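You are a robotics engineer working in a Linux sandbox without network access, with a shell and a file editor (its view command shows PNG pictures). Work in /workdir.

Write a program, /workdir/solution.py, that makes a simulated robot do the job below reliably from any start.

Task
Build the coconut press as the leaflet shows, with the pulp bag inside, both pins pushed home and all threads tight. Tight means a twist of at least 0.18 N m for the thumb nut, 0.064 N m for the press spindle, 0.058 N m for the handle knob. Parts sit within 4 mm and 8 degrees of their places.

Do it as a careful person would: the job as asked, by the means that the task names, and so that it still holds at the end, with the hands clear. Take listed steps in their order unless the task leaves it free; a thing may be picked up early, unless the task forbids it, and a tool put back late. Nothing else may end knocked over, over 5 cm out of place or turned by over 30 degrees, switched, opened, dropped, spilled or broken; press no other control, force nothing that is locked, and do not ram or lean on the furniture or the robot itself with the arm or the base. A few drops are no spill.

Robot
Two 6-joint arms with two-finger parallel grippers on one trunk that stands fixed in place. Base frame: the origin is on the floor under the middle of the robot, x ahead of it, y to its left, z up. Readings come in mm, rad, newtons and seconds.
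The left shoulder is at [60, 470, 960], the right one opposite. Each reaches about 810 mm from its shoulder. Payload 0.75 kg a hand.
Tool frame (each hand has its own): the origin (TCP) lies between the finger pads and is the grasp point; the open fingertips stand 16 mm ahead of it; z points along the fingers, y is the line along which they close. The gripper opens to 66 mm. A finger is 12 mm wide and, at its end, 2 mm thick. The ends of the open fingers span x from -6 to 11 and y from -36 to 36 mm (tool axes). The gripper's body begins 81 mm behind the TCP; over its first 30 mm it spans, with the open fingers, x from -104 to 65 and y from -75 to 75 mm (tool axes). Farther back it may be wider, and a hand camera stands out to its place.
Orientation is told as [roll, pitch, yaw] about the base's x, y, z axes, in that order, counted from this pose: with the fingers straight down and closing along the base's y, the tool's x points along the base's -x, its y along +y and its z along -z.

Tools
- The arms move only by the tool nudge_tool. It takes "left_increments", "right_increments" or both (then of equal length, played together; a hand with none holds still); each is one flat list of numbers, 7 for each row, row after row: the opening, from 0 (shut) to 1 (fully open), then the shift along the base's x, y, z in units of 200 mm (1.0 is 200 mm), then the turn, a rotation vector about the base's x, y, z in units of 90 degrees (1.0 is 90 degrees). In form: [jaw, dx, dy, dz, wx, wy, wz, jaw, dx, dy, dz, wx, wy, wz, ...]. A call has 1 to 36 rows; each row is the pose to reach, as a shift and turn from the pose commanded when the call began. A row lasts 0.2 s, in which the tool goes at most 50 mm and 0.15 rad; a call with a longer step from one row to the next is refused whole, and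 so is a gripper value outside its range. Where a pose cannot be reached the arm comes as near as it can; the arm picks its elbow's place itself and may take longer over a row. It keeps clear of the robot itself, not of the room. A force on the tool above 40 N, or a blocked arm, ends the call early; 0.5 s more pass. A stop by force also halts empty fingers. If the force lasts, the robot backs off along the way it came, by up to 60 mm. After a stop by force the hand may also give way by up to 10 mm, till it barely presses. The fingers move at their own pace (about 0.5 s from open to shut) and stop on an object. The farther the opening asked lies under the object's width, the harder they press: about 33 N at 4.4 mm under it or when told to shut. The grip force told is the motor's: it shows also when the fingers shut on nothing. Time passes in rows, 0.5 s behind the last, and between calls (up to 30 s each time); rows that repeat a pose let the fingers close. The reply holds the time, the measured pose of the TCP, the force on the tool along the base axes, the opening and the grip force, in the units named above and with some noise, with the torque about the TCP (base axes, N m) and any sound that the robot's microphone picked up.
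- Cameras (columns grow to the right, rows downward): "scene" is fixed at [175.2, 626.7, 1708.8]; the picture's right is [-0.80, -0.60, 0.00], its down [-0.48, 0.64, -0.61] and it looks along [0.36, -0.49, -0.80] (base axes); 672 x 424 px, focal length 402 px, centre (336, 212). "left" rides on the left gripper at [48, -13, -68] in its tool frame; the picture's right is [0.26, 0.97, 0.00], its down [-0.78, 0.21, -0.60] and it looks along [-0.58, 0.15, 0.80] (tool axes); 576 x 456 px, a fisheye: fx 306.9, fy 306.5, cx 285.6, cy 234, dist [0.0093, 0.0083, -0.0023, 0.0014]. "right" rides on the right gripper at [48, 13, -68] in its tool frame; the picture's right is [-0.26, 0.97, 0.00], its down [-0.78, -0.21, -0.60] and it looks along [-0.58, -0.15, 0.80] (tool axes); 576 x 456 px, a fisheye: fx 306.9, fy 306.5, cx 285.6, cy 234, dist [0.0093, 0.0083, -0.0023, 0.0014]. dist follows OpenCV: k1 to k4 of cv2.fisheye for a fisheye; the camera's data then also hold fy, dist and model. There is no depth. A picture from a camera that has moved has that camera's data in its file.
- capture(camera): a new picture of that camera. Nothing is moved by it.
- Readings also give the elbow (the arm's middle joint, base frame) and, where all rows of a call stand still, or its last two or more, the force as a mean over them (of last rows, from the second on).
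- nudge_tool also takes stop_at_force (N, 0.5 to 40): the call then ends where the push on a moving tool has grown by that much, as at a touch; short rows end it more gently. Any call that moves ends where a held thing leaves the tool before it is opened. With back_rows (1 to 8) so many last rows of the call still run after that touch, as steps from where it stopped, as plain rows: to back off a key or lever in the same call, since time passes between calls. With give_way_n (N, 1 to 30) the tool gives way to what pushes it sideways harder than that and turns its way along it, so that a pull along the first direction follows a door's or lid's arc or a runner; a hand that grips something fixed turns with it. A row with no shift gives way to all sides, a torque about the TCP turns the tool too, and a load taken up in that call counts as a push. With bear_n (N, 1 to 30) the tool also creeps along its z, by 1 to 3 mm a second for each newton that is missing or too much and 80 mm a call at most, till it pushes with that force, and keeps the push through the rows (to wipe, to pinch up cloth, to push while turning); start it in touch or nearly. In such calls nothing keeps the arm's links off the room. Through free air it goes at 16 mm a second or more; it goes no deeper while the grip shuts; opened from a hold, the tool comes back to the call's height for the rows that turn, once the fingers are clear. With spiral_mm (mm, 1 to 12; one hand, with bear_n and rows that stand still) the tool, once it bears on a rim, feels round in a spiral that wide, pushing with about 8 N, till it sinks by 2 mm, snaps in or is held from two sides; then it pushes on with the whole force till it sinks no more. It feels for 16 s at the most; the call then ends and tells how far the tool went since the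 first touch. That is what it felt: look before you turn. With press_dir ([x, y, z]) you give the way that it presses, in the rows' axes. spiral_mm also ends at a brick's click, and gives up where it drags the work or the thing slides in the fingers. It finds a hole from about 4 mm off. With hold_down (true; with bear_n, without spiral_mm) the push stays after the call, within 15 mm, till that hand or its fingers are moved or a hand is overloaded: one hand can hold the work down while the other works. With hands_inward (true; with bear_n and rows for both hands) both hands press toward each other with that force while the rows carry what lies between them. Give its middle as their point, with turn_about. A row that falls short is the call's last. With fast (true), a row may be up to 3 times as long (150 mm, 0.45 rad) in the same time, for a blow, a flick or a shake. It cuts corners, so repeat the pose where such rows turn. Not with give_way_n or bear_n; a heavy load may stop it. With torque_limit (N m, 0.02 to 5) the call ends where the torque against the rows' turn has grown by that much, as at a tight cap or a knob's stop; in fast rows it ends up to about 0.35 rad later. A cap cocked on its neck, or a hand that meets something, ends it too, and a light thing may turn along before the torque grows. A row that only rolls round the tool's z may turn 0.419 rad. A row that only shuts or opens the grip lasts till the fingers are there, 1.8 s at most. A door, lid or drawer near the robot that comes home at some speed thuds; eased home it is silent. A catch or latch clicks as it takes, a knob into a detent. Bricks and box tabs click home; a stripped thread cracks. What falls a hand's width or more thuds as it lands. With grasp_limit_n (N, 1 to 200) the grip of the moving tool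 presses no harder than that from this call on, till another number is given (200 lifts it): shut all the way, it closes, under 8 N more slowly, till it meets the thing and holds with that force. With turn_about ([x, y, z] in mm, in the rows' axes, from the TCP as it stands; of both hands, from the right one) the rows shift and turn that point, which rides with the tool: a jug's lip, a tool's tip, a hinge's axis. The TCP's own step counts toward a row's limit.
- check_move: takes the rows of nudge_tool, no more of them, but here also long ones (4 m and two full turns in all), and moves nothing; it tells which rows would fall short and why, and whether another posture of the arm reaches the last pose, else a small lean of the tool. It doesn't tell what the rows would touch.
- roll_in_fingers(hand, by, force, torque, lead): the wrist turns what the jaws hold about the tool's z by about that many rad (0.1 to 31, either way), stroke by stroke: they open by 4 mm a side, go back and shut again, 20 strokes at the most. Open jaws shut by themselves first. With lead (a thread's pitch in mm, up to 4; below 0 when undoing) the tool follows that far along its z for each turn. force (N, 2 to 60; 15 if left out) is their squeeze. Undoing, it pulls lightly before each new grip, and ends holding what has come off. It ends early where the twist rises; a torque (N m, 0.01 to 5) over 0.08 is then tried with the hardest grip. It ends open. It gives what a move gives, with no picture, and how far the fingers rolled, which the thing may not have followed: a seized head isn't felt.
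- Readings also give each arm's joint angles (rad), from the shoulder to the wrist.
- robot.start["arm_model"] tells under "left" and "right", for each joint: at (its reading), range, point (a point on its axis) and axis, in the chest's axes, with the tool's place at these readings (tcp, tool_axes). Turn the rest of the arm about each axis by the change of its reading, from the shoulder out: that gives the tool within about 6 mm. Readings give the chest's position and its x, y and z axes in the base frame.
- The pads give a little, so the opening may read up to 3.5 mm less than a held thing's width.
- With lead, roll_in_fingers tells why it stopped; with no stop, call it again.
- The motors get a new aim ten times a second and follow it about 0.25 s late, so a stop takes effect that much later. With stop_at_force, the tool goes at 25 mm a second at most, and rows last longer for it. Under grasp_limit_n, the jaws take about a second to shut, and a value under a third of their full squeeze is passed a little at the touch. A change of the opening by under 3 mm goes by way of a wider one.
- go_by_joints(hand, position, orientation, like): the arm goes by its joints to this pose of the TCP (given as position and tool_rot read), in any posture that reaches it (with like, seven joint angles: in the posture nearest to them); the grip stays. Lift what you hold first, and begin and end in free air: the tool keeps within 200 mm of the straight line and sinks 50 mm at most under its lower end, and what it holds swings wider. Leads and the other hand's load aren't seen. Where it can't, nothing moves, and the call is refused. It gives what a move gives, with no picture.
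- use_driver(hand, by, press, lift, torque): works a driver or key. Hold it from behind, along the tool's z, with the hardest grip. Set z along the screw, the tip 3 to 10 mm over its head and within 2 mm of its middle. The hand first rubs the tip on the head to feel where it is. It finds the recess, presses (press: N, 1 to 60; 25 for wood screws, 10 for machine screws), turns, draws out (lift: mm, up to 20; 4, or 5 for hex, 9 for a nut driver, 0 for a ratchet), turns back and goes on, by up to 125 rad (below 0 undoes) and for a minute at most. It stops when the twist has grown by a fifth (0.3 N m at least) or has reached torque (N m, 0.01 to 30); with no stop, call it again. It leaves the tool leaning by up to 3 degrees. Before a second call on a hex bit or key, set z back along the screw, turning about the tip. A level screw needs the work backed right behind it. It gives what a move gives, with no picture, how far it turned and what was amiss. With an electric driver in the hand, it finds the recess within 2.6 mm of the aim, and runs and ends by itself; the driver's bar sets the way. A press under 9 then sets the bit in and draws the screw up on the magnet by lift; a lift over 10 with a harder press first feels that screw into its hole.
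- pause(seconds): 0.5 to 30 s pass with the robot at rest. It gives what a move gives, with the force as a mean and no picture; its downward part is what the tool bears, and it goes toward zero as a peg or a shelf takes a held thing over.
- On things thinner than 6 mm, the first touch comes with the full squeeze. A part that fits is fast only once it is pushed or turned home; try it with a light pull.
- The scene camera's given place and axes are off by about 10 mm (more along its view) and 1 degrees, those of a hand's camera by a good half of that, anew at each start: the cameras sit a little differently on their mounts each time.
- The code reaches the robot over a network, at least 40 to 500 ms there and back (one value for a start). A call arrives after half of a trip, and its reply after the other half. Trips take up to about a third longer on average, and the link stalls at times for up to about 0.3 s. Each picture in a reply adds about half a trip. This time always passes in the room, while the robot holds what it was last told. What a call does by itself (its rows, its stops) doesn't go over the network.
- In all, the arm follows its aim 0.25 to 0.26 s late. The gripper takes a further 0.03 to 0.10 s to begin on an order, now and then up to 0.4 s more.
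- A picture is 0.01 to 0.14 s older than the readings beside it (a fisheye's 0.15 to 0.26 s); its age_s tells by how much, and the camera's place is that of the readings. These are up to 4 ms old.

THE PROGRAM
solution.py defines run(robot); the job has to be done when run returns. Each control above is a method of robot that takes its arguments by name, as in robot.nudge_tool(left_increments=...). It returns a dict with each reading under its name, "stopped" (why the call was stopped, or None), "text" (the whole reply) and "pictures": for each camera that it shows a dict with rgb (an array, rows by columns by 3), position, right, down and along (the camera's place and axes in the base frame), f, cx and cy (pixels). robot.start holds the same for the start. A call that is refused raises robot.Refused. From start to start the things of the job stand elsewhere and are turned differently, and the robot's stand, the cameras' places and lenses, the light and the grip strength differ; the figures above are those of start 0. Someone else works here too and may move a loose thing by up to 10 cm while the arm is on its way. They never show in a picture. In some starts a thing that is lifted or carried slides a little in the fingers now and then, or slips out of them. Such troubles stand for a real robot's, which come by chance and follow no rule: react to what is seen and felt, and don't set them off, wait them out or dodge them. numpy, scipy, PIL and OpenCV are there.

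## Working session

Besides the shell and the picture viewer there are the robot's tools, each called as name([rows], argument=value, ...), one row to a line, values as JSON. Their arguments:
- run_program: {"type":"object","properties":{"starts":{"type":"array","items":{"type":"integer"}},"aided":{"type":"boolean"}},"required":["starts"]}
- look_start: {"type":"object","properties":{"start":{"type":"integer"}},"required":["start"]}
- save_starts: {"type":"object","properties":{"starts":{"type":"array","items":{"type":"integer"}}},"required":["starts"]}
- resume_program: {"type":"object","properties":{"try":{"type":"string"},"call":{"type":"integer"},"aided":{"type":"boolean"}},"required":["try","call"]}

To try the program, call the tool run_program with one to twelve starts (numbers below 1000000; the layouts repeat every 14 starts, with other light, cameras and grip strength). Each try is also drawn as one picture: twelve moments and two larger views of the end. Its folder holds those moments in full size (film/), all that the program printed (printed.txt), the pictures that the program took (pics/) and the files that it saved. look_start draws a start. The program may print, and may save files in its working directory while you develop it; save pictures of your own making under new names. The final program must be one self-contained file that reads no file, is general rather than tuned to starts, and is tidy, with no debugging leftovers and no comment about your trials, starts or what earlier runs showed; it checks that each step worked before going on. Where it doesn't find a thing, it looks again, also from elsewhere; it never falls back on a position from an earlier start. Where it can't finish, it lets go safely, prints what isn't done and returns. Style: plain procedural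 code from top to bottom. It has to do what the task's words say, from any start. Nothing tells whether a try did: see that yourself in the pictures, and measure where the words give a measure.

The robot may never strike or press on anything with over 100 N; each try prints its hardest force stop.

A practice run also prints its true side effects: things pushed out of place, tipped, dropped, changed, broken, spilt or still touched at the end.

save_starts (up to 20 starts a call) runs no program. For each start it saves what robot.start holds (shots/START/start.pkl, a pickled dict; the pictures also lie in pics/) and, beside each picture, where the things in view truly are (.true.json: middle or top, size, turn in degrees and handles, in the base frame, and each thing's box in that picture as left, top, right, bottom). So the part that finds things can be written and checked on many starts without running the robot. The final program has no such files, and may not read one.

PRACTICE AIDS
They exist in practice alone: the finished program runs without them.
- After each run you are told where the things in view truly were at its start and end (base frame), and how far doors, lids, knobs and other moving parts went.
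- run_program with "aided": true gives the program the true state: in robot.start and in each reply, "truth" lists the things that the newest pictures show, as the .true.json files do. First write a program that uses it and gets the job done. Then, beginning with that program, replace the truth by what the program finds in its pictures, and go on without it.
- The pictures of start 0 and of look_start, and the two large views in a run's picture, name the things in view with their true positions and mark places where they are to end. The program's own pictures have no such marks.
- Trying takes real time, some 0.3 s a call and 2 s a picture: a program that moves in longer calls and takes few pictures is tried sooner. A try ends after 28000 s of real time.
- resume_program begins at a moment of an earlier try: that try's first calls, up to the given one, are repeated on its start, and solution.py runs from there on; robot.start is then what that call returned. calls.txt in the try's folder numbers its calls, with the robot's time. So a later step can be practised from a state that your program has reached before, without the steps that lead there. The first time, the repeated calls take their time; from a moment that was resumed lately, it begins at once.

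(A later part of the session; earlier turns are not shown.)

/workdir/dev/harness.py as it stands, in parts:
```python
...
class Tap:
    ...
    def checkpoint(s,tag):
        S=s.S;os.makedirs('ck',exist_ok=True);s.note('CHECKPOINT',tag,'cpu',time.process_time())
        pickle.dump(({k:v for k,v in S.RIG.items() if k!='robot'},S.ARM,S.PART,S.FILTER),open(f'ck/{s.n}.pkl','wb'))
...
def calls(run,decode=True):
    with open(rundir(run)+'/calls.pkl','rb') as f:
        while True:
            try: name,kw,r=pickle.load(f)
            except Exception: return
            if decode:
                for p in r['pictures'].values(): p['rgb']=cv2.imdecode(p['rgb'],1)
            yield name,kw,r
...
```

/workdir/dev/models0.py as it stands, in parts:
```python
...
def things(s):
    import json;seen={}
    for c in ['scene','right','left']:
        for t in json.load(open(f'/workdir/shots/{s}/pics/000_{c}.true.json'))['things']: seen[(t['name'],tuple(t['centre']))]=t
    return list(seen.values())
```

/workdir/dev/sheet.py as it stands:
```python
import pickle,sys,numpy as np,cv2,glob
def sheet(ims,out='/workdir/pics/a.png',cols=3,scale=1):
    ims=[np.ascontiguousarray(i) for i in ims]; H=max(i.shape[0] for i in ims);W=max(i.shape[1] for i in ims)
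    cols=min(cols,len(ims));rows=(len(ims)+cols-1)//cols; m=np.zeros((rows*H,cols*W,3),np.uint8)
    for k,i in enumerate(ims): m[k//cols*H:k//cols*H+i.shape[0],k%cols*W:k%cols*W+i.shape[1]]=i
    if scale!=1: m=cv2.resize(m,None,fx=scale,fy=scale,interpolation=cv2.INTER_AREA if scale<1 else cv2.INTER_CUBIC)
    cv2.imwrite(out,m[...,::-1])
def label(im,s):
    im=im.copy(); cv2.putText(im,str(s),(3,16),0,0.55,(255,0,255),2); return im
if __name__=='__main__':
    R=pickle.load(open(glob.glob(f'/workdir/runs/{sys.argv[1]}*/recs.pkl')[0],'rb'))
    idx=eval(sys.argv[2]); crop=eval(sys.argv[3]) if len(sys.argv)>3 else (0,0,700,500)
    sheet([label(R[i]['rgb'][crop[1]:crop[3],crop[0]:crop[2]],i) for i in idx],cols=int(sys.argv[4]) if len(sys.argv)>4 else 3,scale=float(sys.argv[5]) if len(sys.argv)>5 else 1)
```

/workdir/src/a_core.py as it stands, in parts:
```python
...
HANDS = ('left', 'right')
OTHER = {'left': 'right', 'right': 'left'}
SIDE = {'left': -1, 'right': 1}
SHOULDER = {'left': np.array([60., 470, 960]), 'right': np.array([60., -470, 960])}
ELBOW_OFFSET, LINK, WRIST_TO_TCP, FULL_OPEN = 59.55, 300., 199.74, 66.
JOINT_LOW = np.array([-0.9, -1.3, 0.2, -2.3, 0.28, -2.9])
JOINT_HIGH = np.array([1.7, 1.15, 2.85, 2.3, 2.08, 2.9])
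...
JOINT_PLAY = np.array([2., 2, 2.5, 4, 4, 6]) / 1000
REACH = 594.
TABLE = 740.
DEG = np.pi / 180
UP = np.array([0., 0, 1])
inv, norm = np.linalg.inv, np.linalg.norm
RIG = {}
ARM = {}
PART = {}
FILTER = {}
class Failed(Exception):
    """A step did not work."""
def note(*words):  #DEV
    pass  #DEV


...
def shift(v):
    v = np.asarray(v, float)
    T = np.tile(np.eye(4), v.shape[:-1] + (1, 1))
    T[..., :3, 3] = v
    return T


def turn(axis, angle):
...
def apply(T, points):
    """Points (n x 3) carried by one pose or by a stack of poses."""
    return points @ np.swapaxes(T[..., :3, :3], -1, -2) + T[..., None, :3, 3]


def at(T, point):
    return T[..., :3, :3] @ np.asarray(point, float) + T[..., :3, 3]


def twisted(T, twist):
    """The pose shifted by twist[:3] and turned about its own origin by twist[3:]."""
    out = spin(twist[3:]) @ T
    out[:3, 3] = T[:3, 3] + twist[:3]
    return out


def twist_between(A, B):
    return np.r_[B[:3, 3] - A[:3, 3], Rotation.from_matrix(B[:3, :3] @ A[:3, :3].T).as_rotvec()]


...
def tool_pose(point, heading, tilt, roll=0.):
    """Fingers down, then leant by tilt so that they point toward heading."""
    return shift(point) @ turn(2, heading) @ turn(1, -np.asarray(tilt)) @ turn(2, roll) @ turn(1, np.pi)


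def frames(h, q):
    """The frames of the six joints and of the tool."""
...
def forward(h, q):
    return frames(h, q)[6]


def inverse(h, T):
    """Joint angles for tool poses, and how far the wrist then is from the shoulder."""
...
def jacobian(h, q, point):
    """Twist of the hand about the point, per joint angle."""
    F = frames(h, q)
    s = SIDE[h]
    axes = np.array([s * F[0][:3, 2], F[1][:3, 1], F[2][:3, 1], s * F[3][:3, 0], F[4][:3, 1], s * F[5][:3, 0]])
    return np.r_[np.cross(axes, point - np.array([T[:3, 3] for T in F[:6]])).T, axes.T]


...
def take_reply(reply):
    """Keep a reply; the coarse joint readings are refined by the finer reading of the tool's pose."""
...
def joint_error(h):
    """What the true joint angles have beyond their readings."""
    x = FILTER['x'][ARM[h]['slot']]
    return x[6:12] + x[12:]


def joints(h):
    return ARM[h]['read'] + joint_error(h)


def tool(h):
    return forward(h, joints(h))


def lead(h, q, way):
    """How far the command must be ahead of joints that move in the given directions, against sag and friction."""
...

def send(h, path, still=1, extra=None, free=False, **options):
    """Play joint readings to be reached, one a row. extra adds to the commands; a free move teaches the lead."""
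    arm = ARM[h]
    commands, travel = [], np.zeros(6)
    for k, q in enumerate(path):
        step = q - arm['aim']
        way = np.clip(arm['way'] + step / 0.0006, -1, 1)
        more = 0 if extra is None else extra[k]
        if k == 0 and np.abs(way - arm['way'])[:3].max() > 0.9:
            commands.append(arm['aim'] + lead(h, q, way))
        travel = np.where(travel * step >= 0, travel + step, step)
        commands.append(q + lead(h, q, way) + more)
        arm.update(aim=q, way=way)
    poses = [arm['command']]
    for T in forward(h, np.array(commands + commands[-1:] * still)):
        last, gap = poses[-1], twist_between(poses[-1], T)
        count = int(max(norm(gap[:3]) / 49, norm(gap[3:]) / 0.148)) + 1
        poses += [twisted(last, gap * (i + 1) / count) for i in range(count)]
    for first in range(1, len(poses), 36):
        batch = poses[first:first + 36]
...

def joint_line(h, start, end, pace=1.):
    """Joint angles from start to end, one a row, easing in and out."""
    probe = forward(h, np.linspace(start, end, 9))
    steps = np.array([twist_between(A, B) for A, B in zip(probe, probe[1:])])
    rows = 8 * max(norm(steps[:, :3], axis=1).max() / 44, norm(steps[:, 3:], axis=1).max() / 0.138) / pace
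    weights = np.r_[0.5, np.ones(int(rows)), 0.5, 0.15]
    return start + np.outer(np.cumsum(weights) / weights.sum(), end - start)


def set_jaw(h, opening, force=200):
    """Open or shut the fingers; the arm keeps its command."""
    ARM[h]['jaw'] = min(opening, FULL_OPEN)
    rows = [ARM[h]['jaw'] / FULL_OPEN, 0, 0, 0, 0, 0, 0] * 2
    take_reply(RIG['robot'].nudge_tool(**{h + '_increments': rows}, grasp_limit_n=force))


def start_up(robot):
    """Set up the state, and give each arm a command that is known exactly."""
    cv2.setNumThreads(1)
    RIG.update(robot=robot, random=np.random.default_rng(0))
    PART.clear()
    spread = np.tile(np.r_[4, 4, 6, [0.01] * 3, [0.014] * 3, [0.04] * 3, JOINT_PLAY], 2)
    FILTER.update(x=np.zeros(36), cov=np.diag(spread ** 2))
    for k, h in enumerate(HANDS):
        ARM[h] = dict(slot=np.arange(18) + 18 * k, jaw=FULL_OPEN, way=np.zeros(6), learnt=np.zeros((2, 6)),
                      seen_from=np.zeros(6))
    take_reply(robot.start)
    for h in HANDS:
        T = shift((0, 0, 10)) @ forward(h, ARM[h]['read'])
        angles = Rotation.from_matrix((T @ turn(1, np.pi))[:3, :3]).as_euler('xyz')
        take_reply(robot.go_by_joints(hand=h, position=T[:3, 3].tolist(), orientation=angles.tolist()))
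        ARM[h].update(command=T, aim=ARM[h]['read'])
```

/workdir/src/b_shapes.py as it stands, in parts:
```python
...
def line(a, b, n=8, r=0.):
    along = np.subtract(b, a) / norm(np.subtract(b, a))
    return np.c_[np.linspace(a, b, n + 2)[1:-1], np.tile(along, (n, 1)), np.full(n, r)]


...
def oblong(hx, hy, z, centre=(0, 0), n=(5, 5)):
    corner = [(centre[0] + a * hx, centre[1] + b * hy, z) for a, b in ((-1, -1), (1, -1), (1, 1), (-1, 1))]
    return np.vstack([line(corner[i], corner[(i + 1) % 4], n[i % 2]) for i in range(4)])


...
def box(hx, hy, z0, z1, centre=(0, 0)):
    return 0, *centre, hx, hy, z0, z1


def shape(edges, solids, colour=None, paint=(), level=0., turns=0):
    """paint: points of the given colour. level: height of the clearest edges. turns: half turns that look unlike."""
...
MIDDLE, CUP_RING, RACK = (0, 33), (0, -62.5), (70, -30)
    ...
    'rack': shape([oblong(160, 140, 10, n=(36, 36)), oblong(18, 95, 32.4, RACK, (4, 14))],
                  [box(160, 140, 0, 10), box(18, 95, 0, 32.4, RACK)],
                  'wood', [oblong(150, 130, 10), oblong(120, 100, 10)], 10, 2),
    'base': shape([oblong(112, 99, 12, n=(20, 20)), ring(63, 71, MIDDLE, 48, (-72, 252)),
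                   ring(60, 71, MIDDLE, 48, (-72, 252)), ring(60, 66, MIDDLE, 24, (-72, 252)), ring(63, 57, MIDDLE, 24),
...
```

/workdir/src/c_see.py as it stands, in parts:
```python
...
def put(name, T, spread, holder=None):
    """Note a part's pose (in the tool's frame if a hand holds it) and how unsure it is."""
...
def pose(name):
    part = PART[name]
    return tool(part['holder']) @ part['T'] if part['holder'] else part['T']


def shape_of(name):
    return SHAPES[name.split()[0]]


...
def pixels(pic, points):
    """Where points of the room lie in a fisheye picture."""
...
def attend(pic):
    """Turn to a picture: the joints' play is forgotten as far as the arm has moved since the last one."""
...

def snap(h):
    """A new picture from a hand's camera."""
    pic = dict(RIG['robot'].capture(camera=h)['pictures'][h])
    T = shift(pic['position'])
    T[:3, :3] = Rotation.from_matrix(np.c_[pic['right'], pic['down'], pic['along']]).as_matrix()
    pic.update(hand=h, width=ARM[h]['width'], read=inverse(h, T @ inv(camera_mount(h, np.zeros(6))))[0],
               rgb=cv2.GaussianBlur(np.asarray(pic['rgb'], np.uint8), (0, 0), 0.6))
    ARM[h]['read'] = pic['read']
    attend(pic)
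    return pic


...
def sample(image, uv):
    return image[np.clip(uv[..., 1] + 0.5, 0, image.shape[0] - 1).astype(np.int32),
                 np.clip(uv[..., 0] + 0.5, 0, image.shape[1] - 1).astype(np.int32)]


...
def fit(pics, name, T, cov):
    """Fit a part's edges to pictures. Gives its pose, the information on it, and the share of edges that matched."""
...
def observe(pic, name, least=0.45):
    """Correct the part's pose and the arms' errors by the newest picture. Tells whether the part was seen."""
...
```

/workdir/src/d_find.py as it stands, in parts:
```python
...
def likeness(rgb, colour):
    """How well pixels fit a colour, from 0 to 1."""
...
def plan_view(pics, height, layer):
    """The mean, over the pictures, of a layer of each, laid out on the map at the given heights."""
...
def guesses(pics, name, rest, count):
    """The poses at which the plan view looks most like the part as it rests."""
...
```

View /workdir/pics/a.png

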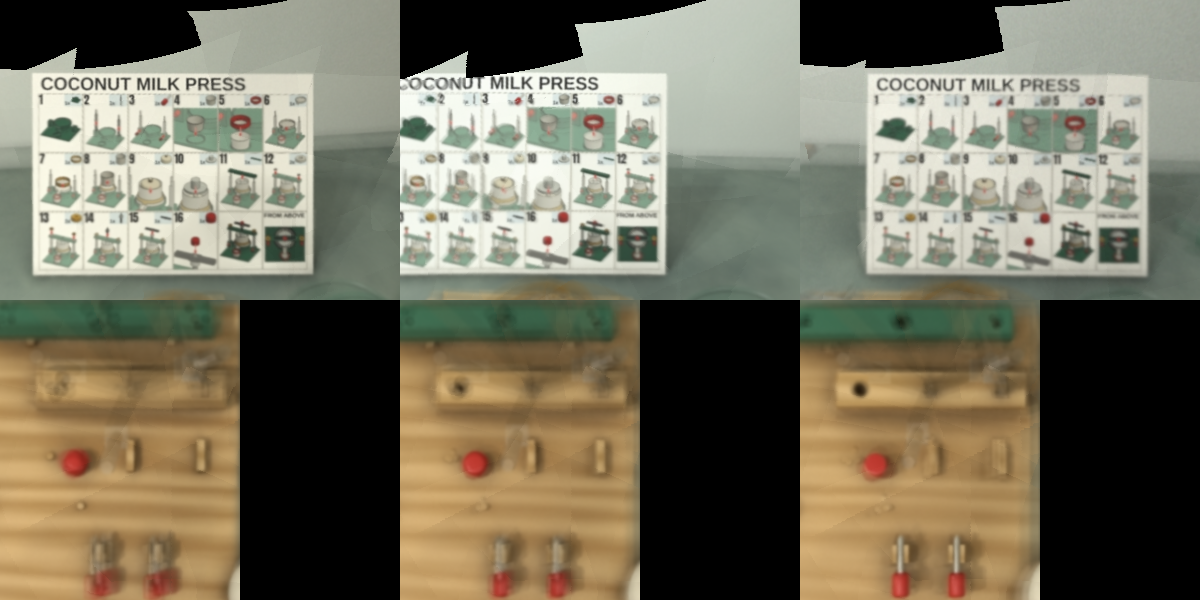

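```bash
cd /workdir; python - <<'EOF'
import re
s=open('src/a_core.py').read()
a=s.index('def send(');b=s.index('def joint_line')
s=s[:a]+'''def send(h, path, learn=0., extra=None, **options):
    """Play true joint angles, one a row, and end with no strain on the joints. extra adds to the commands."""
    arm = ARM[h]
    path = np.vstack([arm['read'], path - joint_error(h)])
    commands, way, travel = [], np.zeros(6), np.zeros(6)
    for k, (q, step) in enumerate(zip(path[1:], np.diff(path, axis=0))):
        way = np.clip(way + step / 0.0005, -1, 1)
        travel = np.where(travel * step >= 0, travel + step, step)
        if k == 0:
            commands.append(path[0] + lead(h, q, way))
        commands.append(q + lead(h, q, way) + (0 if extra is None else extra[k]))
    poses = [arm['command']]
    for T in forward(h, np.array(commands + commands[-1:] * 2 + [path[-1] + lead(h, path[-1], 0)])):
        last, gap = poses[-1], twist_between(poses[-1], T)
        count = int(max(norm(gap[:3]) / 49, norm(gap[3:]) / 0.148)) + 1
        poses += [twisted(last, gap * (i + 1) / count) for i in range(count)]
    for first in range(1, len(poses), 36):
        batch = poses[first:first + 36]
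        rows = [np.r_[arm['jaw'] / FULL_OPEN, twist_between(arm['command'], T) / np.repeat([200, np.pi / 2], 3)]
                for T in batch]
        take_reply(RIG['robot'].nudge_tool(**{h + '_increments': np.ravel(rows).tolist()}, **options))
        arm['command'] = batch[-1]
        if RIG['reply']['stopped']:
            note('STOPPED', RIG['reply']['stopped'])  #DEV
            arm['command'] = forward(h, arm['read'])
            return False
    miss = learn * np.clip(path[-1] - arm['read'], -0.015, 0.015) * (np.abs(way) > 0.99) * (1, 1, 1, 0.3, 0.4, 0.3)
    arm['learnt'] = np.clip(arm['learnt'] + np.array([miss, miss * way]) / 2, -LEARN_LIMIT, LEARN_LIMIT)
    return True


'''+s[b:]
s=s.replace("    commands, way, travel = [], np.zeros(6), np.zeros(6)","    commands, way = [], np.zeros(6)").replace("        travel = np.where(travel * step >= 0, travel + step, step)\n","")
s=s.replace("REACH = 594.","LEARN_LIMIT = np.array([[3, 25, 12, 8, 10, 8], [2, 14, 5, 2, 3, 2]]) / 1000\nREACH = 594.")
s=s.replace("jaw=FULL_OPEN, way=np.zeros(6), learnt=np.zeros((2, 6)),\n                      seen_from=np.zeros(6))","jaw=FULL_OPEN, learnt=np.zeros((2, 6)), seen_from=np.zeros(6),\n                      gain=np.ones(3))")
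s=s.replace("ARM[h].update(command=T, aim=ARM[h]['read'])","ARM[h]['command'] = T")
open('src/a_core.py','w').write(s)
s=open('src/c_see.py').read()
s=s.replace("rgb=cv2.GaussianBlur(np.asarray(pic['rgb'], np.uint8), (0, 0), 0.6))","rgb=balanced(cv2.GaussianBlur(np.asarray(pic['rgb'], np.uint8), (0, 0), 0.6), ARM[h]['gain']))")
s=s.replace("def snap(h):",'''def balanced(rgb, gain):
    """The picture without its colour cast; what is overexposed stays white."""
    return np.minimum(cv2.transform(rgb, np.diag(gain)), np.uint8(255 * min(gain.min(), 1)))


def snap(h):''')
open('src/c_see.py','w').write(s)
s=open('src/b_shapes.py').read()
s=s.replace("[box(160, 140, 0, 10), box(18, 95, 0, 32.4, RACK)],","[box(160, 140, 0, 10), box(18, 95, 0, 32.4, RACK)]\n                  + [box(18, 4, 0, 18, (135, y)) for y in (70, -70)] + [box(15, 4, 0, 18, (5, y)) for y in (-30, -100)]\n                  + [box(10, 8, 0, 29, (-92, y)) for y in (0, -56)],")
s=s.replace("    'base': shape(","""    'leaflet': shape([line((0, -210, 0), (0, 210, 0), 40), line((0, -210, 0), (0, -210, 200), 20),
                      line((0, 210, 0), (0, 210, 200), 20)], [box(10, 210, 0, 300, (10, 0))],
                     'white', [line((0, -210, 5), (0, 210, 5), 40)], 0, 2),
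    'base': shape(""")
open('src/b_shapes.py','w').write(s)
EOF
cat > src/e_move.py <<'EOF'

# ---------------------------------------------------------------- moving without bumping into things

FINGER_BALLS = np.array([(x, y, z, r) for xs, y, z, r in (
    ((-0.2, 3, 6.2), 1.5, 14.2, 1.8), ((-1.5, 3, 6.5), 3.2, 9, 3), ((-2.5, 6), 5.5, 1, 5), ((-5, 6), 9, -10, 7.5),
    ((-8, 7), 13, -22, 10), ((-12, 10), 15.5, -36, 11), ((-16, 0, 16), 18, -50, 12), ((-10, 10), 18, -64, 12))
    for x in xs])
HAND_BALLS = np.array([(0, y, -84, 24) for y in (-60, -30, 0, 30, 60)] + [
    (51, 14, -79, 20), (30, 10, -97, 22), (-92, 0, -114, 35), (-60, 0, -114, 34), (-10, 0, -110, 39), (0, 0, -155, 38),
    (0, 0, -200, 42)])


def balls(h, q, opening):
    """Centres and radii of balls that cover the hand and the arm, for a stack of joint angles."""
    F = frames(h, q)
    finger = FINGER_BALLS + (0, opening / 2, 0, 0)
    hand = np.vstack([finger, finger * (1, -1, 1, 1), HAND_BALLS * (1, SIDE[h], 1, 1)])
    elbow, wrist = F[2][:, None, :3, 3], F[3][:, None, :3, 3]
    forearm = elbow + (wrist - elbow) * np.linspace(0, 0.85, 6)[:, None]
    return np.concatenate([apply(F[6], hand[:, :3]), forearm], 1), np.r_[hand[:, 3], np.full(6, 45)]


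def distance(points, solids):
    """Signed distance from points to the nearest of some solids."""
    nearest = np.full(points.shape[:-1], np.inf)
    for is_round, x, y, a, b, z0, z1 in solids:
        dx, dy = points[..., 0] - x, points[..., 1] - y
        r = np.hypot(dx, dy)
        sides = [np.maximum(r - b, a - r) if a else r - b] if is_round else [np.abs(dx) - a, np.abs(dy) - b]
        gaps = np.array(sides + [np.maximum(points[..., 2] - z1, z0 - points[..., 2])])
        nearest = np.minimum(nearest, norm(np.maximum(gaps, 0), axis=0) + np.minimum(gaps.max(0), 0))
    return nearest


def held(h):
    return next((name for name, part in PART.items() if part['holder'] == h), None)


def gaps_to_room(points, radii, skip=()):
    """For each set of balls, its gap to the table, the wall, the trunk and every part that stands about."""
    gaps = [(gap - radii).min(1) for gap in (points[..., 2] - TABLE, points[..., 1] + 680,
                                             norm(points[..., :2], axis=-1) - 120)]
    for name, part in PART.items():
        if name not in skip and not part['lost']:
            local = apply(inv(pose(name)), points)
            gap = norm(local, axis=-1) - shape_of(name)['radius'] - radii
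            near = gap < 30
            gap[near] = distance(local[near], shape_of(name)['solids']) - np.broadcast_to(radii, gap.shape)[near]
            gaps.append(gap.min(1))
    return np.array(gaps)


def gap_between(one, other):
    (A, a), (B, b) = one, other
    square = (A * A).sum(-1)[..., None] + (B * B).sum(-1)[..., None, :] - 2 * A @ np.swapaxes(B, -1, -2)
    return (np.sqrt(np.maximum(square, 0)) - a[:, None] - b).min((-1, -2))


def clearance(h, q):
    """The least gap of the arm and its load to anything else, for a stack of joint angles."""
    points, radii = balls(h, q, ARM[h]['width'])
    load, other = held(h), OTHER[h]
    if load:
        edges = shape_of(load)['edges'][::2]
        points = np.concatenate([points, apply(forward(h, q) @ PART[load]['T'], edges[:, :3])], 1)
        radii = np.r_[radii, np.abs(edges[:, 6])]
    return np.minimum(gaps_to_room(points, radii, (load,)).min(0),
                      gap_between((points, radii), balls(other, joints(other)[None], ARM[other]['width'])))


def strain(h, T):
    """How awkward tool poses are for the arm; infinite where it cannot take them."""
    q, far = inverse(h, T)
    margin = np.concatenate([np.minimum(q - JOINT_LOW, JOINT_HIGH - q) / 0.12, (REACH - far[..., None]) / 9], -1)
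    return np.where(margin.min(-1) > 0, np.exp(-np.maximum(margin, 0)).sum(-1) + 0.03 * (q[..., 3] ** 2), np.inf)


def effort(h, T, opening, skip=()):
    """The strain of a stack of tool poses, and a cost for coming near things."""
    cost = strain(h, T)
    fine = np.isfinite(cost)
    if fine.any():
        gaps = gaps_to_room(*balls(h, inverse(h, T[fine])[0], opening), skip)
        cost[fine] += np.where(gaps.min(0) > -2, (np.exp(-np.maximum(gaps, 0) / 4) + 3 * np.maximum(-gaps, 0)).sum(0), np.inf)
    return cost


def is_free(h, stations):
    """Whether the way through these joint angles keeps clear; near its ends it may be as tight as they are."""
    q = np.vstack([np.linspace(a, b, int(np.abs((b - a) * (40, 40, 30, 15, 15, 8)).max()) + 3)
                   for a, b in zip(stations, stations[1:])])
    tips = forward(h, q)[:, :3, 3]
    gap = clearance(h, q)
    needed = np.minimum(*[gap[end] - 1.5 + 0.12 * norm(tips - tips[end], axis=1) for end in (0, -1)])
    return np.all(gap > np.minimum(needed, 22))


def travel(h, T):
    """Bring the tool to a pose through free air."""
    start, end, random = joints(h), inverse(h, T)[0], RIG['random']

    def raised(q, rise, scatter):
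        U = forward(h, q)
        inward = (SHOULDER[h] - U[:3, 3]) * (1, 1, 0)
        U = shift(rise * (UP + 0.25 * inward / norm(inward)) + scatter * random.normal(size=3)) @ U
        return np.clip(inverse(h, U)[0], JOINT_LOW + (0, 0, 0.35, 0, 0, 0), JOINT_HIGH)

    def routes():
        yield []
        for attempt in range(60):
            rise, scatter = (40, 80, 130, 190)[attempt % 4], 3 * max(attempt - 3, 0) ** 0.8
            a, b = raised(start, rise, scatter), raised(end, rise, scatter)
            yield from ([(a + b) / 2], [a, b], [a, raised((a + b) / 2, rise, scatter), b])

    route = next((via for via in routes() if is_free(h, [start, *via, end])), None)
    if route is None or not np.isfinite(end).all():
        raise Failed('there is no free way for the %s arm' % h)
    stations = [start, *route, end]
    path = [joint_line(h, a, b, 0.7 if held(h) else 1) for a, b in zip(stations, stations[1:])]
    if not send(h, np.vstack(path), 0.6):
        raise Failed('the %s arm was stopped on its way' % h)


def glide(h, T, step=10., learn=0.6):
    """Move the tool along a straight line."""
    start = tool(h)
    twist = twist_between(start, T)
    count = int(max(norm(twist[:3]), 150 * norm(twist[3:])) / step) + 2
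    shares = np.r_[np.arange(1, count) / (count - 0.7), 1]
    if not send(h, inverse(h, np.array([twisted(start, twist * share) for share in shares]))[0], learn):
        raise Failed('the %s arm was stopped' % h)


def small_steps(h, point, shifts):
    """Joint angles that shift a point at the hand by the three big joints, which move finer than the wrist."""
    q = joints(h)
    return q + np.pad(np.asarray(shifts) @ inv(jacobian(h, q, point)[:3, :3]).T, ((0, 0), (0, 3)))


def trim(h, local, target, tolerance=0.5):
    """Bring a point that rides with the tool exactly to its target."""
    for _ in range(5):
        point = at(tool(h), local)
        note('  trim', target - point)  #DEV
        if norm(target - point) < tolerance:
            return
        send(h, small_steps(h, point, np.outer((0.7, 1), target - point)), 1.)


def park(h):
    if norm(tool(h)[:3, 3] - (260, -430 * SIDE[h], 1050)) > 30:
        travel(h, tool_pose((260, -430 * SIDE[h], 1050), 0, 0))


def view_poses(point, far, tilts=(0, 15, 30, 45)):
    """Tool poses that have the point in the free part of the picture, at about that distance from the fingers."""
    heading, tilt, roll = np.meshgrid(np.arange(0, 360, 30), tilts, np.arange(0, 360, 45))
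    return tool_pose(point, *(DEG * np.array([heading, tilt, roll]).reshape(3, -1))) @ shift((0.25 * far - 10, 0, -far))


def look_at(point, far, hands=HANDS, unlike=()):
    """A picture of the point from an easy pose that differs from those of the given pictures."""
    poses = view_poses(point, far)
    sameness = sum(2 * np.exp(-norm(poses[:, :3, :3] - pic['tool'][:3, :3], axis=(1, 2)))
                   + 2 * np.exp(-3 * norm(poses[:, :3, 2] - pic['tool'][:3, 2], axis=1)) for pic in unlike)
    costs = np.array([effort(h, poses, ARM[h]['width']) + effort(h, shift((0, 0, -15)) @ poses, FULL_OPEN)
                      + sameness + 2 * (1 + poses[:, 2, 2]) for h in hands])
    k, best = np.unravel_index(costs.argmin(), costs.shape)
    if not np.isfinite(costs.min()):
        raise Failed('no camera can be brought there')
    park(OTHER[hands[k]])
    travel(hands[k], poses[best])
    return snap(hands[k])

EOF
cat > src/f_survey.py <<'EOF'

# ---------------------------------------------------------------- getting to know the table

SURVEY = [(330, -250, 1040, 0, 0, 0), (290, -70, 1010, 10, -10, 0), (420, -100, 1000, 70, 8, -25),
          (550, -120, 1010, 35, 22, -10), (550, -280, 1010, 0, 5, 0), (540, -450, 1010, 0, 0, -15),
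          (400, -460, 1010, 90, -15, -90), (270, -470, 980, 0, -12, 0), (390, -420, 1000, 90, 22, 0),
          (580, -340, 1010, 0, 18, 160), (500, -110, 1010, 40, 25, 150), (350, -190, 960, 90, 0, 0)]
FLAT = np.array([1, 1, 0.02, 1e-4, 1e-4, 0.003])


def survey(hands=HANDS):
    """Pictures of the whole table; the list above is for the right hand, and is mirrored for the left."""
    pics = []
    for h in hands:
        park(OTHER[h])
        for x, y, z, heading, tilt, roll in SURVEY:
            T = tool_pose((x, SIDE[h] * y, z), SIDE[h] * heading * DEG, tilt * DEG, SIDE[h] * roll * DEG)
            if clearance(h, inverse(h, T[None])[0])[0] > 20:
                travel(h, T)
                pics.append(snap(h))
    return pics


def balance_colours(pics):
    """Take each camera's colour cast from the grey-green of the table."""
    points = np.dstack([MAP, np.full(MAP.shape[:2], TABLE)])[75:260:3, 60:-60:3]
    for h in HANDS:
        own = [(pic, pixels(pic, points)) for pic in pics if pic['hand'] == h]
        light = np.log(np.vstack([sample(pic['rgb'], uv)[sample(pic['clear'], uv)] for pic, uv in own]) + 8.)
        chroma = light[:, ::2] - light[:, 1:2]
        middle = np.median(chroma, axis=0)
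        for width in (0.12, 0.08, 0.06):
            middle = np.median(chroma[norm(chroma - middle, axis=1) < width], axis=0)
        ARM[h]['gain'] = np.exp(1.07 * np.insert((-0.08, -0.09) - middle, 1, 0))
        for pic, _ in own:
            pic['rgb'] = balanced(pic['rgb'], ARM[h]['gain'])


def find_base(pics):
    """Find the base, and look at it from several sides with each hand to learn that arm's errors."""
    guess = guesses(pics, 'base', np.eye(4), 1)[0]
    middle, views = guess[:3, 3] + 30 * UP, []
    for h in HANDS[::-1]:
        own = []
        for far in (215, 200, 200, 190, 190):
            own.append(look_at(middle, far, (h,), own))
            observe(own[-1], 'fingers')
        views += own
    ways = [guess, guess @ turn(2, np.pi)]
    cov = np.diag([10, 10, 7, 0.03, 0.03, 0.05]) ** 2
    matches = np.array([[fit([pic], 'base', T, cov)[2] for pic in views] for T in ways])
    way = (matches ** 4).sum(1).argmax()
    note('base', matches)  #DEV
    if matches.max() < 0.55:
        raise Failed('the base was not found')
    put('base', ways[way], 15 * FLAT)
    PART['base']['built'] = True
    return [views[k] for k in np.argsort(-matches[way])]


def review(pics, names, least=0.55):
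    for pic in pics:
        attend(pic)
        for name in names:
            observe(pic, name, least)
    for pic in pics:
        attend(pic)


def calibrate():
    """Learn both arms' errors from the fingers, the base and the two boards. Gives the pictures taken."""
    for h in HANDS:
        park(h)
        for opening in (25, 45, FULL_OPEN):
            set_jaw(h, opening)
            observe(snap(h), 'fingers')
    pics = survey()
    balance_colours(pics)
    put('unknown', shift((560, -380, TABLE)), np.zeros(6))
    views = find_base(pics)
    PART['unknown']['lost'] = True
    review(views, ['base'], 0.6)
    pics = views + sorted(pics, key=lambda pic: norm(pic['camera'][:2, 3] - pose('base')[:2, 3]))
    review(pics, [])
    wood = plan_view(pics, TABLE + 10, lambda rgb: likeness(rgb, 'wood')[..., None])[..., 0]
    outline = np.pad(np.pad(np.zeros((152, 132)), 4, constant_values=1), 4, constant_values=-1)
    for name, side in (('rack', -1), ('board', 1)):
        score = cv2.filter2D(wood * (side * MAP[..., 1] > 0), -1, outline, borderType=cv2.BORDER_CONSTANT)
        put(name, shift((*MAP.reshape(-1, 2)[score.argmax()] - CELL / 2, TABLE)), 3 * FLAT)
    review(pics, ['rack', 'board'])
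    FILTER['cov'] *= 4
    review(pics, ['fingers', 'base', 'rack', 'board'])
    return pics

EOF
python - <<'EOF'
s=open('/workdir/src/b_shapes.py').read()
s=s.replace("    'base': shape(","""    'unknown': shape([oblong(90, 100, 190)], [box(90, 100, 0, 190)]),
    'base': shape(""")
open('/workdir/src/b_shapes.py','w').write(s)
EOF
cat >> dev/harness.py <<'EOF'
def packed(pics): return [{**{k:v for k,v in p.items() if k not in('grain','clear')},'rgb':cv2.imencode('.png',p['rgb'])[1]} for p in pics]
def unpacked(S,pics):
    for p in pics: p['rgb']=cv2.imdecode(p['rgb'],1);S.attend(p)
    return pics
EOF
cat > solution.py <<'EOF'
import sys; sys.path.insert(0,'/workdir/dev')
from harness import *
def run(robot):
    S=load('sol.py');tap=Tap(robot,S);S.start_up(tap)
    pics=S.calibrate();pickle.dump(packed(pics),open('pics.pkl','wb'));tap.checkpoint('cal')
    print(S.pose('base')[:3,3],S.pose('rack')[:3,3],S.pose('board')[:3,3],S.FILTER['x'][:36].reshape(2,18)[:,6:12]/S.DEG)
    # drag test
    B=S.pose('base');best=None
    for h in S.HANDS:
        for c in S.SOCKETS:
            G=np.array([B@S.tool_pose((*c,45),a*np.pi/2,t*S.DEG,r) for a in range(4) for t in range(0,60,5) for r in(0,np.pi)])
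            e=S.effort(h,G,46)+S.effort(h,S.shift((0,0,50))@G,46)+2*(1+G[:,2,2])
            if best is None or e.min()<best[0]: best=e.min(),h,G[e.argmin()]
    _,h,G=best;print(best);S.park(S.OTHER[h]);S.set_jaw(h,46);S.travel(h,S.shift((0,0,50))@G);S.observe(S.snap(h),'base');G=S.pose('base')@S.inv(B)@G
    S.glide(h,G);S.trim(h,(0,0,0),G[:3,3]);S.snap(h);S.set_jaw(h,0);print(S.ARM[h]['width'])
    for k in range(4):
        S.glide(h,S.shift((-35,0,0))@S.tool(h),5,0);print(S.tool(h)[:3,3],S.ARM[h]['width'])
    S.set_jaw(h,46);S.glide(h,S.shift((0,0,80))@S.tool(h));S.snap(h)
EOF
```

```text
(no output)
```

run_program(starts=[0,11])

```text
start 0: the program ran to its end; ended at 211 s after 106 calls; force stops 0; side effects: none; picture: runs/011_start0/film.png
truly, at the start (base frame, mm): press base middle [609.0, 31.0, 775.0], turned 7.0 degrees; square column middle [626.0, -292.0, 839.0], turned -90.0 degrees; locking pin middle [451.0, -262.0, 766.0], turned -90.0 degrees; thick washer middle [700.0, -364.0, 753.0], turned -147.0 degrees; square column middle [626.0, -362.0, 839.0], turned -90.0 degrees; locking pin middle [451.0, -318.0, 766.0], turned -90.0 degrees; thick washer middle [435.0, -2.0, 743.0], turned 174.0 degrees; milk cup middle [381.0, 415.0, 762.0], turned -155.0 degrees; little sieve middle [497.0, 500.0, 752.0], turned 132.0 degrees; spouted pan middle [643.0, 458.0, 759.0], turned 151.0 degrees; drain dish middle [654.0, 244.0, 763.0], turned -90.0 degrees; perforated barrel middle [494.0, 241.0, 785.0], turned 2.0 degrees; pulp bag middle [423.0, 84.0, 767.0], turned -179.0 degrees; pressure disc middle [481.0, 403.0, 770.0], turned -90.0 degrees; cross bar middle [753.0, -333.0, 755.0], turned -60.0 degrees; turning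 handle middle [564.0, -341.0, 764.0], turned 71.0 degrees
truly, at the end (base frame, mm): press base middle [530.0, 60.0, 775.0], turned 7.0 degrees; square column middle [626.0, -292.0, 839.0], turned -90.0 degrees; locking pin middle [451.0, -262.0, 766.0], turned -90.0 degrees; thick washer middle [700.0, -364.0, 753.0], turned -147.0 degrees; square column middle [626.0, -362.0, 839.0], turned -90.0 degrees; locking pin middle [451.0, -318.0, 766.0], turned -90.0 degrees; thick washer middle [414.0, -3.0, 743.0], turned -173.0 degrees; milk cup middle [381.0, 415.0, 762.0], turned -155.0 degrees; little sieve middle [497.0, 500.0, 752.0], turned 132.0 degrees; spouted pan middle [643.0, 458.0, 759.0], turned 151.0 degrees; drain dish middle [654.0, 244.0, 763.0], turned -90.0 degrees; perforated barrel middle [494.0, 241.0, 785.0], turned 2.0 degrees; pulp bag middle [375.0, 83.0, 767.0], turned -170.0 degrees; pressure disc middle [481.0, 403.0, 770.0], turned -90.0 degrees; cross bar middle [753.0, -333.0, 755.0], turned -60.0 degrees; turning handle middle [564.0, -341.0, 764.0], turned 71.0 degrees
[612.7  31.6 738.7] [ 560.9 -262.5  740. ] [559.4 318.9 740. ] [[-0.2  0.3 -0.7  0.3  0.1  2.4]
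 [ 0.4  0.1 -0.4 -0.9 -1.1 -0.3]]
(np.float64(0.8615038242647546), 'left', array([[  0.9,   0.1,   0.5, 514.5],
       [  0.1,  -1. ,   0.1,  53. ],
       [  0.5,  -0. ,  -0.9, 783.8],
       [  0. ,   0. ,   0. ,   1. ]]))
29.9
[493.3  60.5 785. ] 29.9
[472.6  68.4 786.2] 30.2
[451.2  75.3 787.2] 30.2
[430.6  81.  788.1] 30.2

start 11: the program crashed; ended at 171 s after 87 calls; force stops 0; side effects: none; picture: runs/011_start11/film.png
truly, at the start (base frame, mm): press base middle [603.0, 29.0, 775.0], turned -13.0 degrees; square column middle [626.0, -292.0, 839.0], turned -90.0 degrees; locking pin middle [451.0, -262.0, 766.0], turned -90.0 degrees; thick washer middle [544.0, -147.0, 753.0], turned -13.0 degrees; square column middle [626.0, -362.0, 839.0], turned -90.0 degrees; locking pin middle [451.0, -318.0, 766.0], turned -90.0 degrees; thick washer middle [717.0, -474.0, 743.0], turned -19.0 degrees; milk cup middle [379.0, 408.0, 762.0], turned -23.0 degrees; little sieve middle [409.0, 203.0, 762.0], turned 110.0 degrees; spouted pan middle [650.0, 471.0, 757.0], turned -75.0 degrees; drain dish middle [654.0, 244.0, 763.0], turned -90.0 degrees; perforated barrel middle [535.0, 261.0, 785.0], turned -174.0 degrees; pulp bag middle [420.0, -166.0, 777.0], turned 15.0 degrees; pressure disc middle [494.0, 493.0, 765.0], turned -118.0 degrees; cross bar middle [691.0, -262.0, 767.0], turned -90.0 degrees; turning handle middle [458.0, -461.0, 746.0], turned -68.0 degrees
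truly, at the end (base frame, mm): press base middle [603.0, 29.0, 775.0], turned -13.0 degrees; square column middle [626.0, -292.0, 839.0], turned -90.0 degrees; locking pin middle [451.0, -262.0, 766.0], turned -90.0 degrees; thick washer middle [544.0, -147.0, 753.0], turned -13.0 degrees; square column middle [626.0, -362.0, 839.0], turned -90.0 degrees; thick washer middle [717.0, -474.0, 743.0], turned -19.0 degrees; milk cup middle [379.0, 408.0, 762.0], turned -23.0 degrees; little sieve middle [409.0, 203.0, 762.0], turned 110.0 degrees; spouted pan middle [650.0, 471.0, 757.0], turned -75.0 degrees; drain dish middle [654.0, 244.0, 763.0], turned -90.0 degrees; perforated barrel middle [535.0, 261.0, 785.0], turned -174.0 degrees; pulp bag middle [420.0, -166.0, 777.0], turned 15.0 degrees; pressure disc middle [494.0, 493.0, 765.0], turned -118.0 degrees; cross bar middle [691.0, -262.0, 767.0], turned -90.0 degrees; turning handle middle [458.0, -461.0, 746.0], turned -68.0 degrees; thumb nut middle [528.0, -317.0, 757.0], turned -12.0 degrees
Traceback (most recent call last):
  File "solution.py", line 5, in run
    pics=S.calibrate();pickle.dump(packed(pics),open('pics.pkl','wb'));tap.checkpoint('cal')
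  File "/workdir/runs/011_start11/sol.py", line 974, in calibrate
    views = find_base(pics)
  File "/workdir/runs/011_start11/sol.py", line 949, in find_base
    raise Failed('the base was not found')
sol.Failed: the base was not found
```

```bash
cd /workdir; grep -A1 " base \[" runs/011_start*/log.txt; grep "saw base" runs/011_start0/log.txt | head -12;  grep trim runs/011_start0/log.txt; cd dev; python -c "
from off import *
ims=[r['pictures'][kw['camera']]['rgb'] for n,kw,r in calls('011_start11') if n=='capture'][-10:]
f=cv2.imread('../runs/011_start0/film.png')[...,::-1];print(f.shape)
a=np.hstack([cv2.resize(i,None,fx=.4,fy=.4,interpolation=cv2.INTER_AREA) for i in ims[::2]])
f=f[int(f.shape[0]*.58):];f=cv2.resize(f,None,fx=a.shape[1]/f.shape[1],fy=a.shape[1]/f.shape[1],interpolation=cv2.INTER_AREA)
sheet([np.vstack([a,f])])"
```

```text
runs/011_start0/log.txt:87 165 base [[0.7 0.8 0.7 0.7 0.8 0.7 0.8 0.8 0.8 0.8]
runs/011_start0/log.txt- [0.2 0.3 0.3 0.3 0.3 0.2 0.2 0.4 0.2 0.2]]
--
runs/011_start11/log.txt:87 171 base [[0.5 0.4 0.4 0.4 0.4 0.3 0.3 0.3 0.4 0.3]
runs/011_start11/log.txt- [0.5 0.4 0.5 0.4 0.4 0.3 0.4 0.3 0.3 0.4]]
87 165   saw base 0.68 chi 1 [ 9.2  6.7 -6.8] [ 1.3 -0.4 -1.2]
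87 165   saw base 0.75 chi 7 [ 2.1 -2.5  9.3] [-0.9 -1.5 -0.2]
87 165   saw base 0.74 chi 2 [-3.9  2.2 -3.9] [0.6 1.8 0.4]
87 165   saw base 0.82 chi 3 [-0.1  1.1  2.4] [ 0.3 -0.1 -0.2]
87 165   saw base 0.77 chi 1 [ 0.7 -0.7  1.9] [-0.1 -0.1  0. ]
87 165   saw base 0.73 chi 2 [3.3 3.4 4.6] [ 0.7 -0.7 -0.1]
87 165   saw base 0.69 chi 0 [ 0.1 -0.5 -0.9] [ 0. -0.  0.]
87 165   saw base 0.68 chi 0 [0.2 0.2 0.1] [ 0.1  0.  -0.1]
87 165   saw base 0.77 chi 0 [-0.9  0.3 -0.9] [ 0.1  0.  -0.1]
87 165   saw base 0.68 chi 1 [-0.5 -0.   0.2] [ 0.1  0.1 -0.1]
87 165   saw base 0.81 chi 1 [-1.   0.8 -0.3] [0.1 0.1 0. ]
87 165   saw base 0.77 chi 0 [-0.3 -0.2 -0.5] [ 0.1 -0.  -0.1]
92 183   trim [ 1.1 -0.4  0.3]
93 184   trim [-0.7 -0.5  1. ]
94 186   trim [ 0.  -0.3  1.1]
95 188   trim [ 0.5 -0.6  0.6]
96 190   trim [ 0.7 -0.1  0.7]
(1000, 1280, 3)
```

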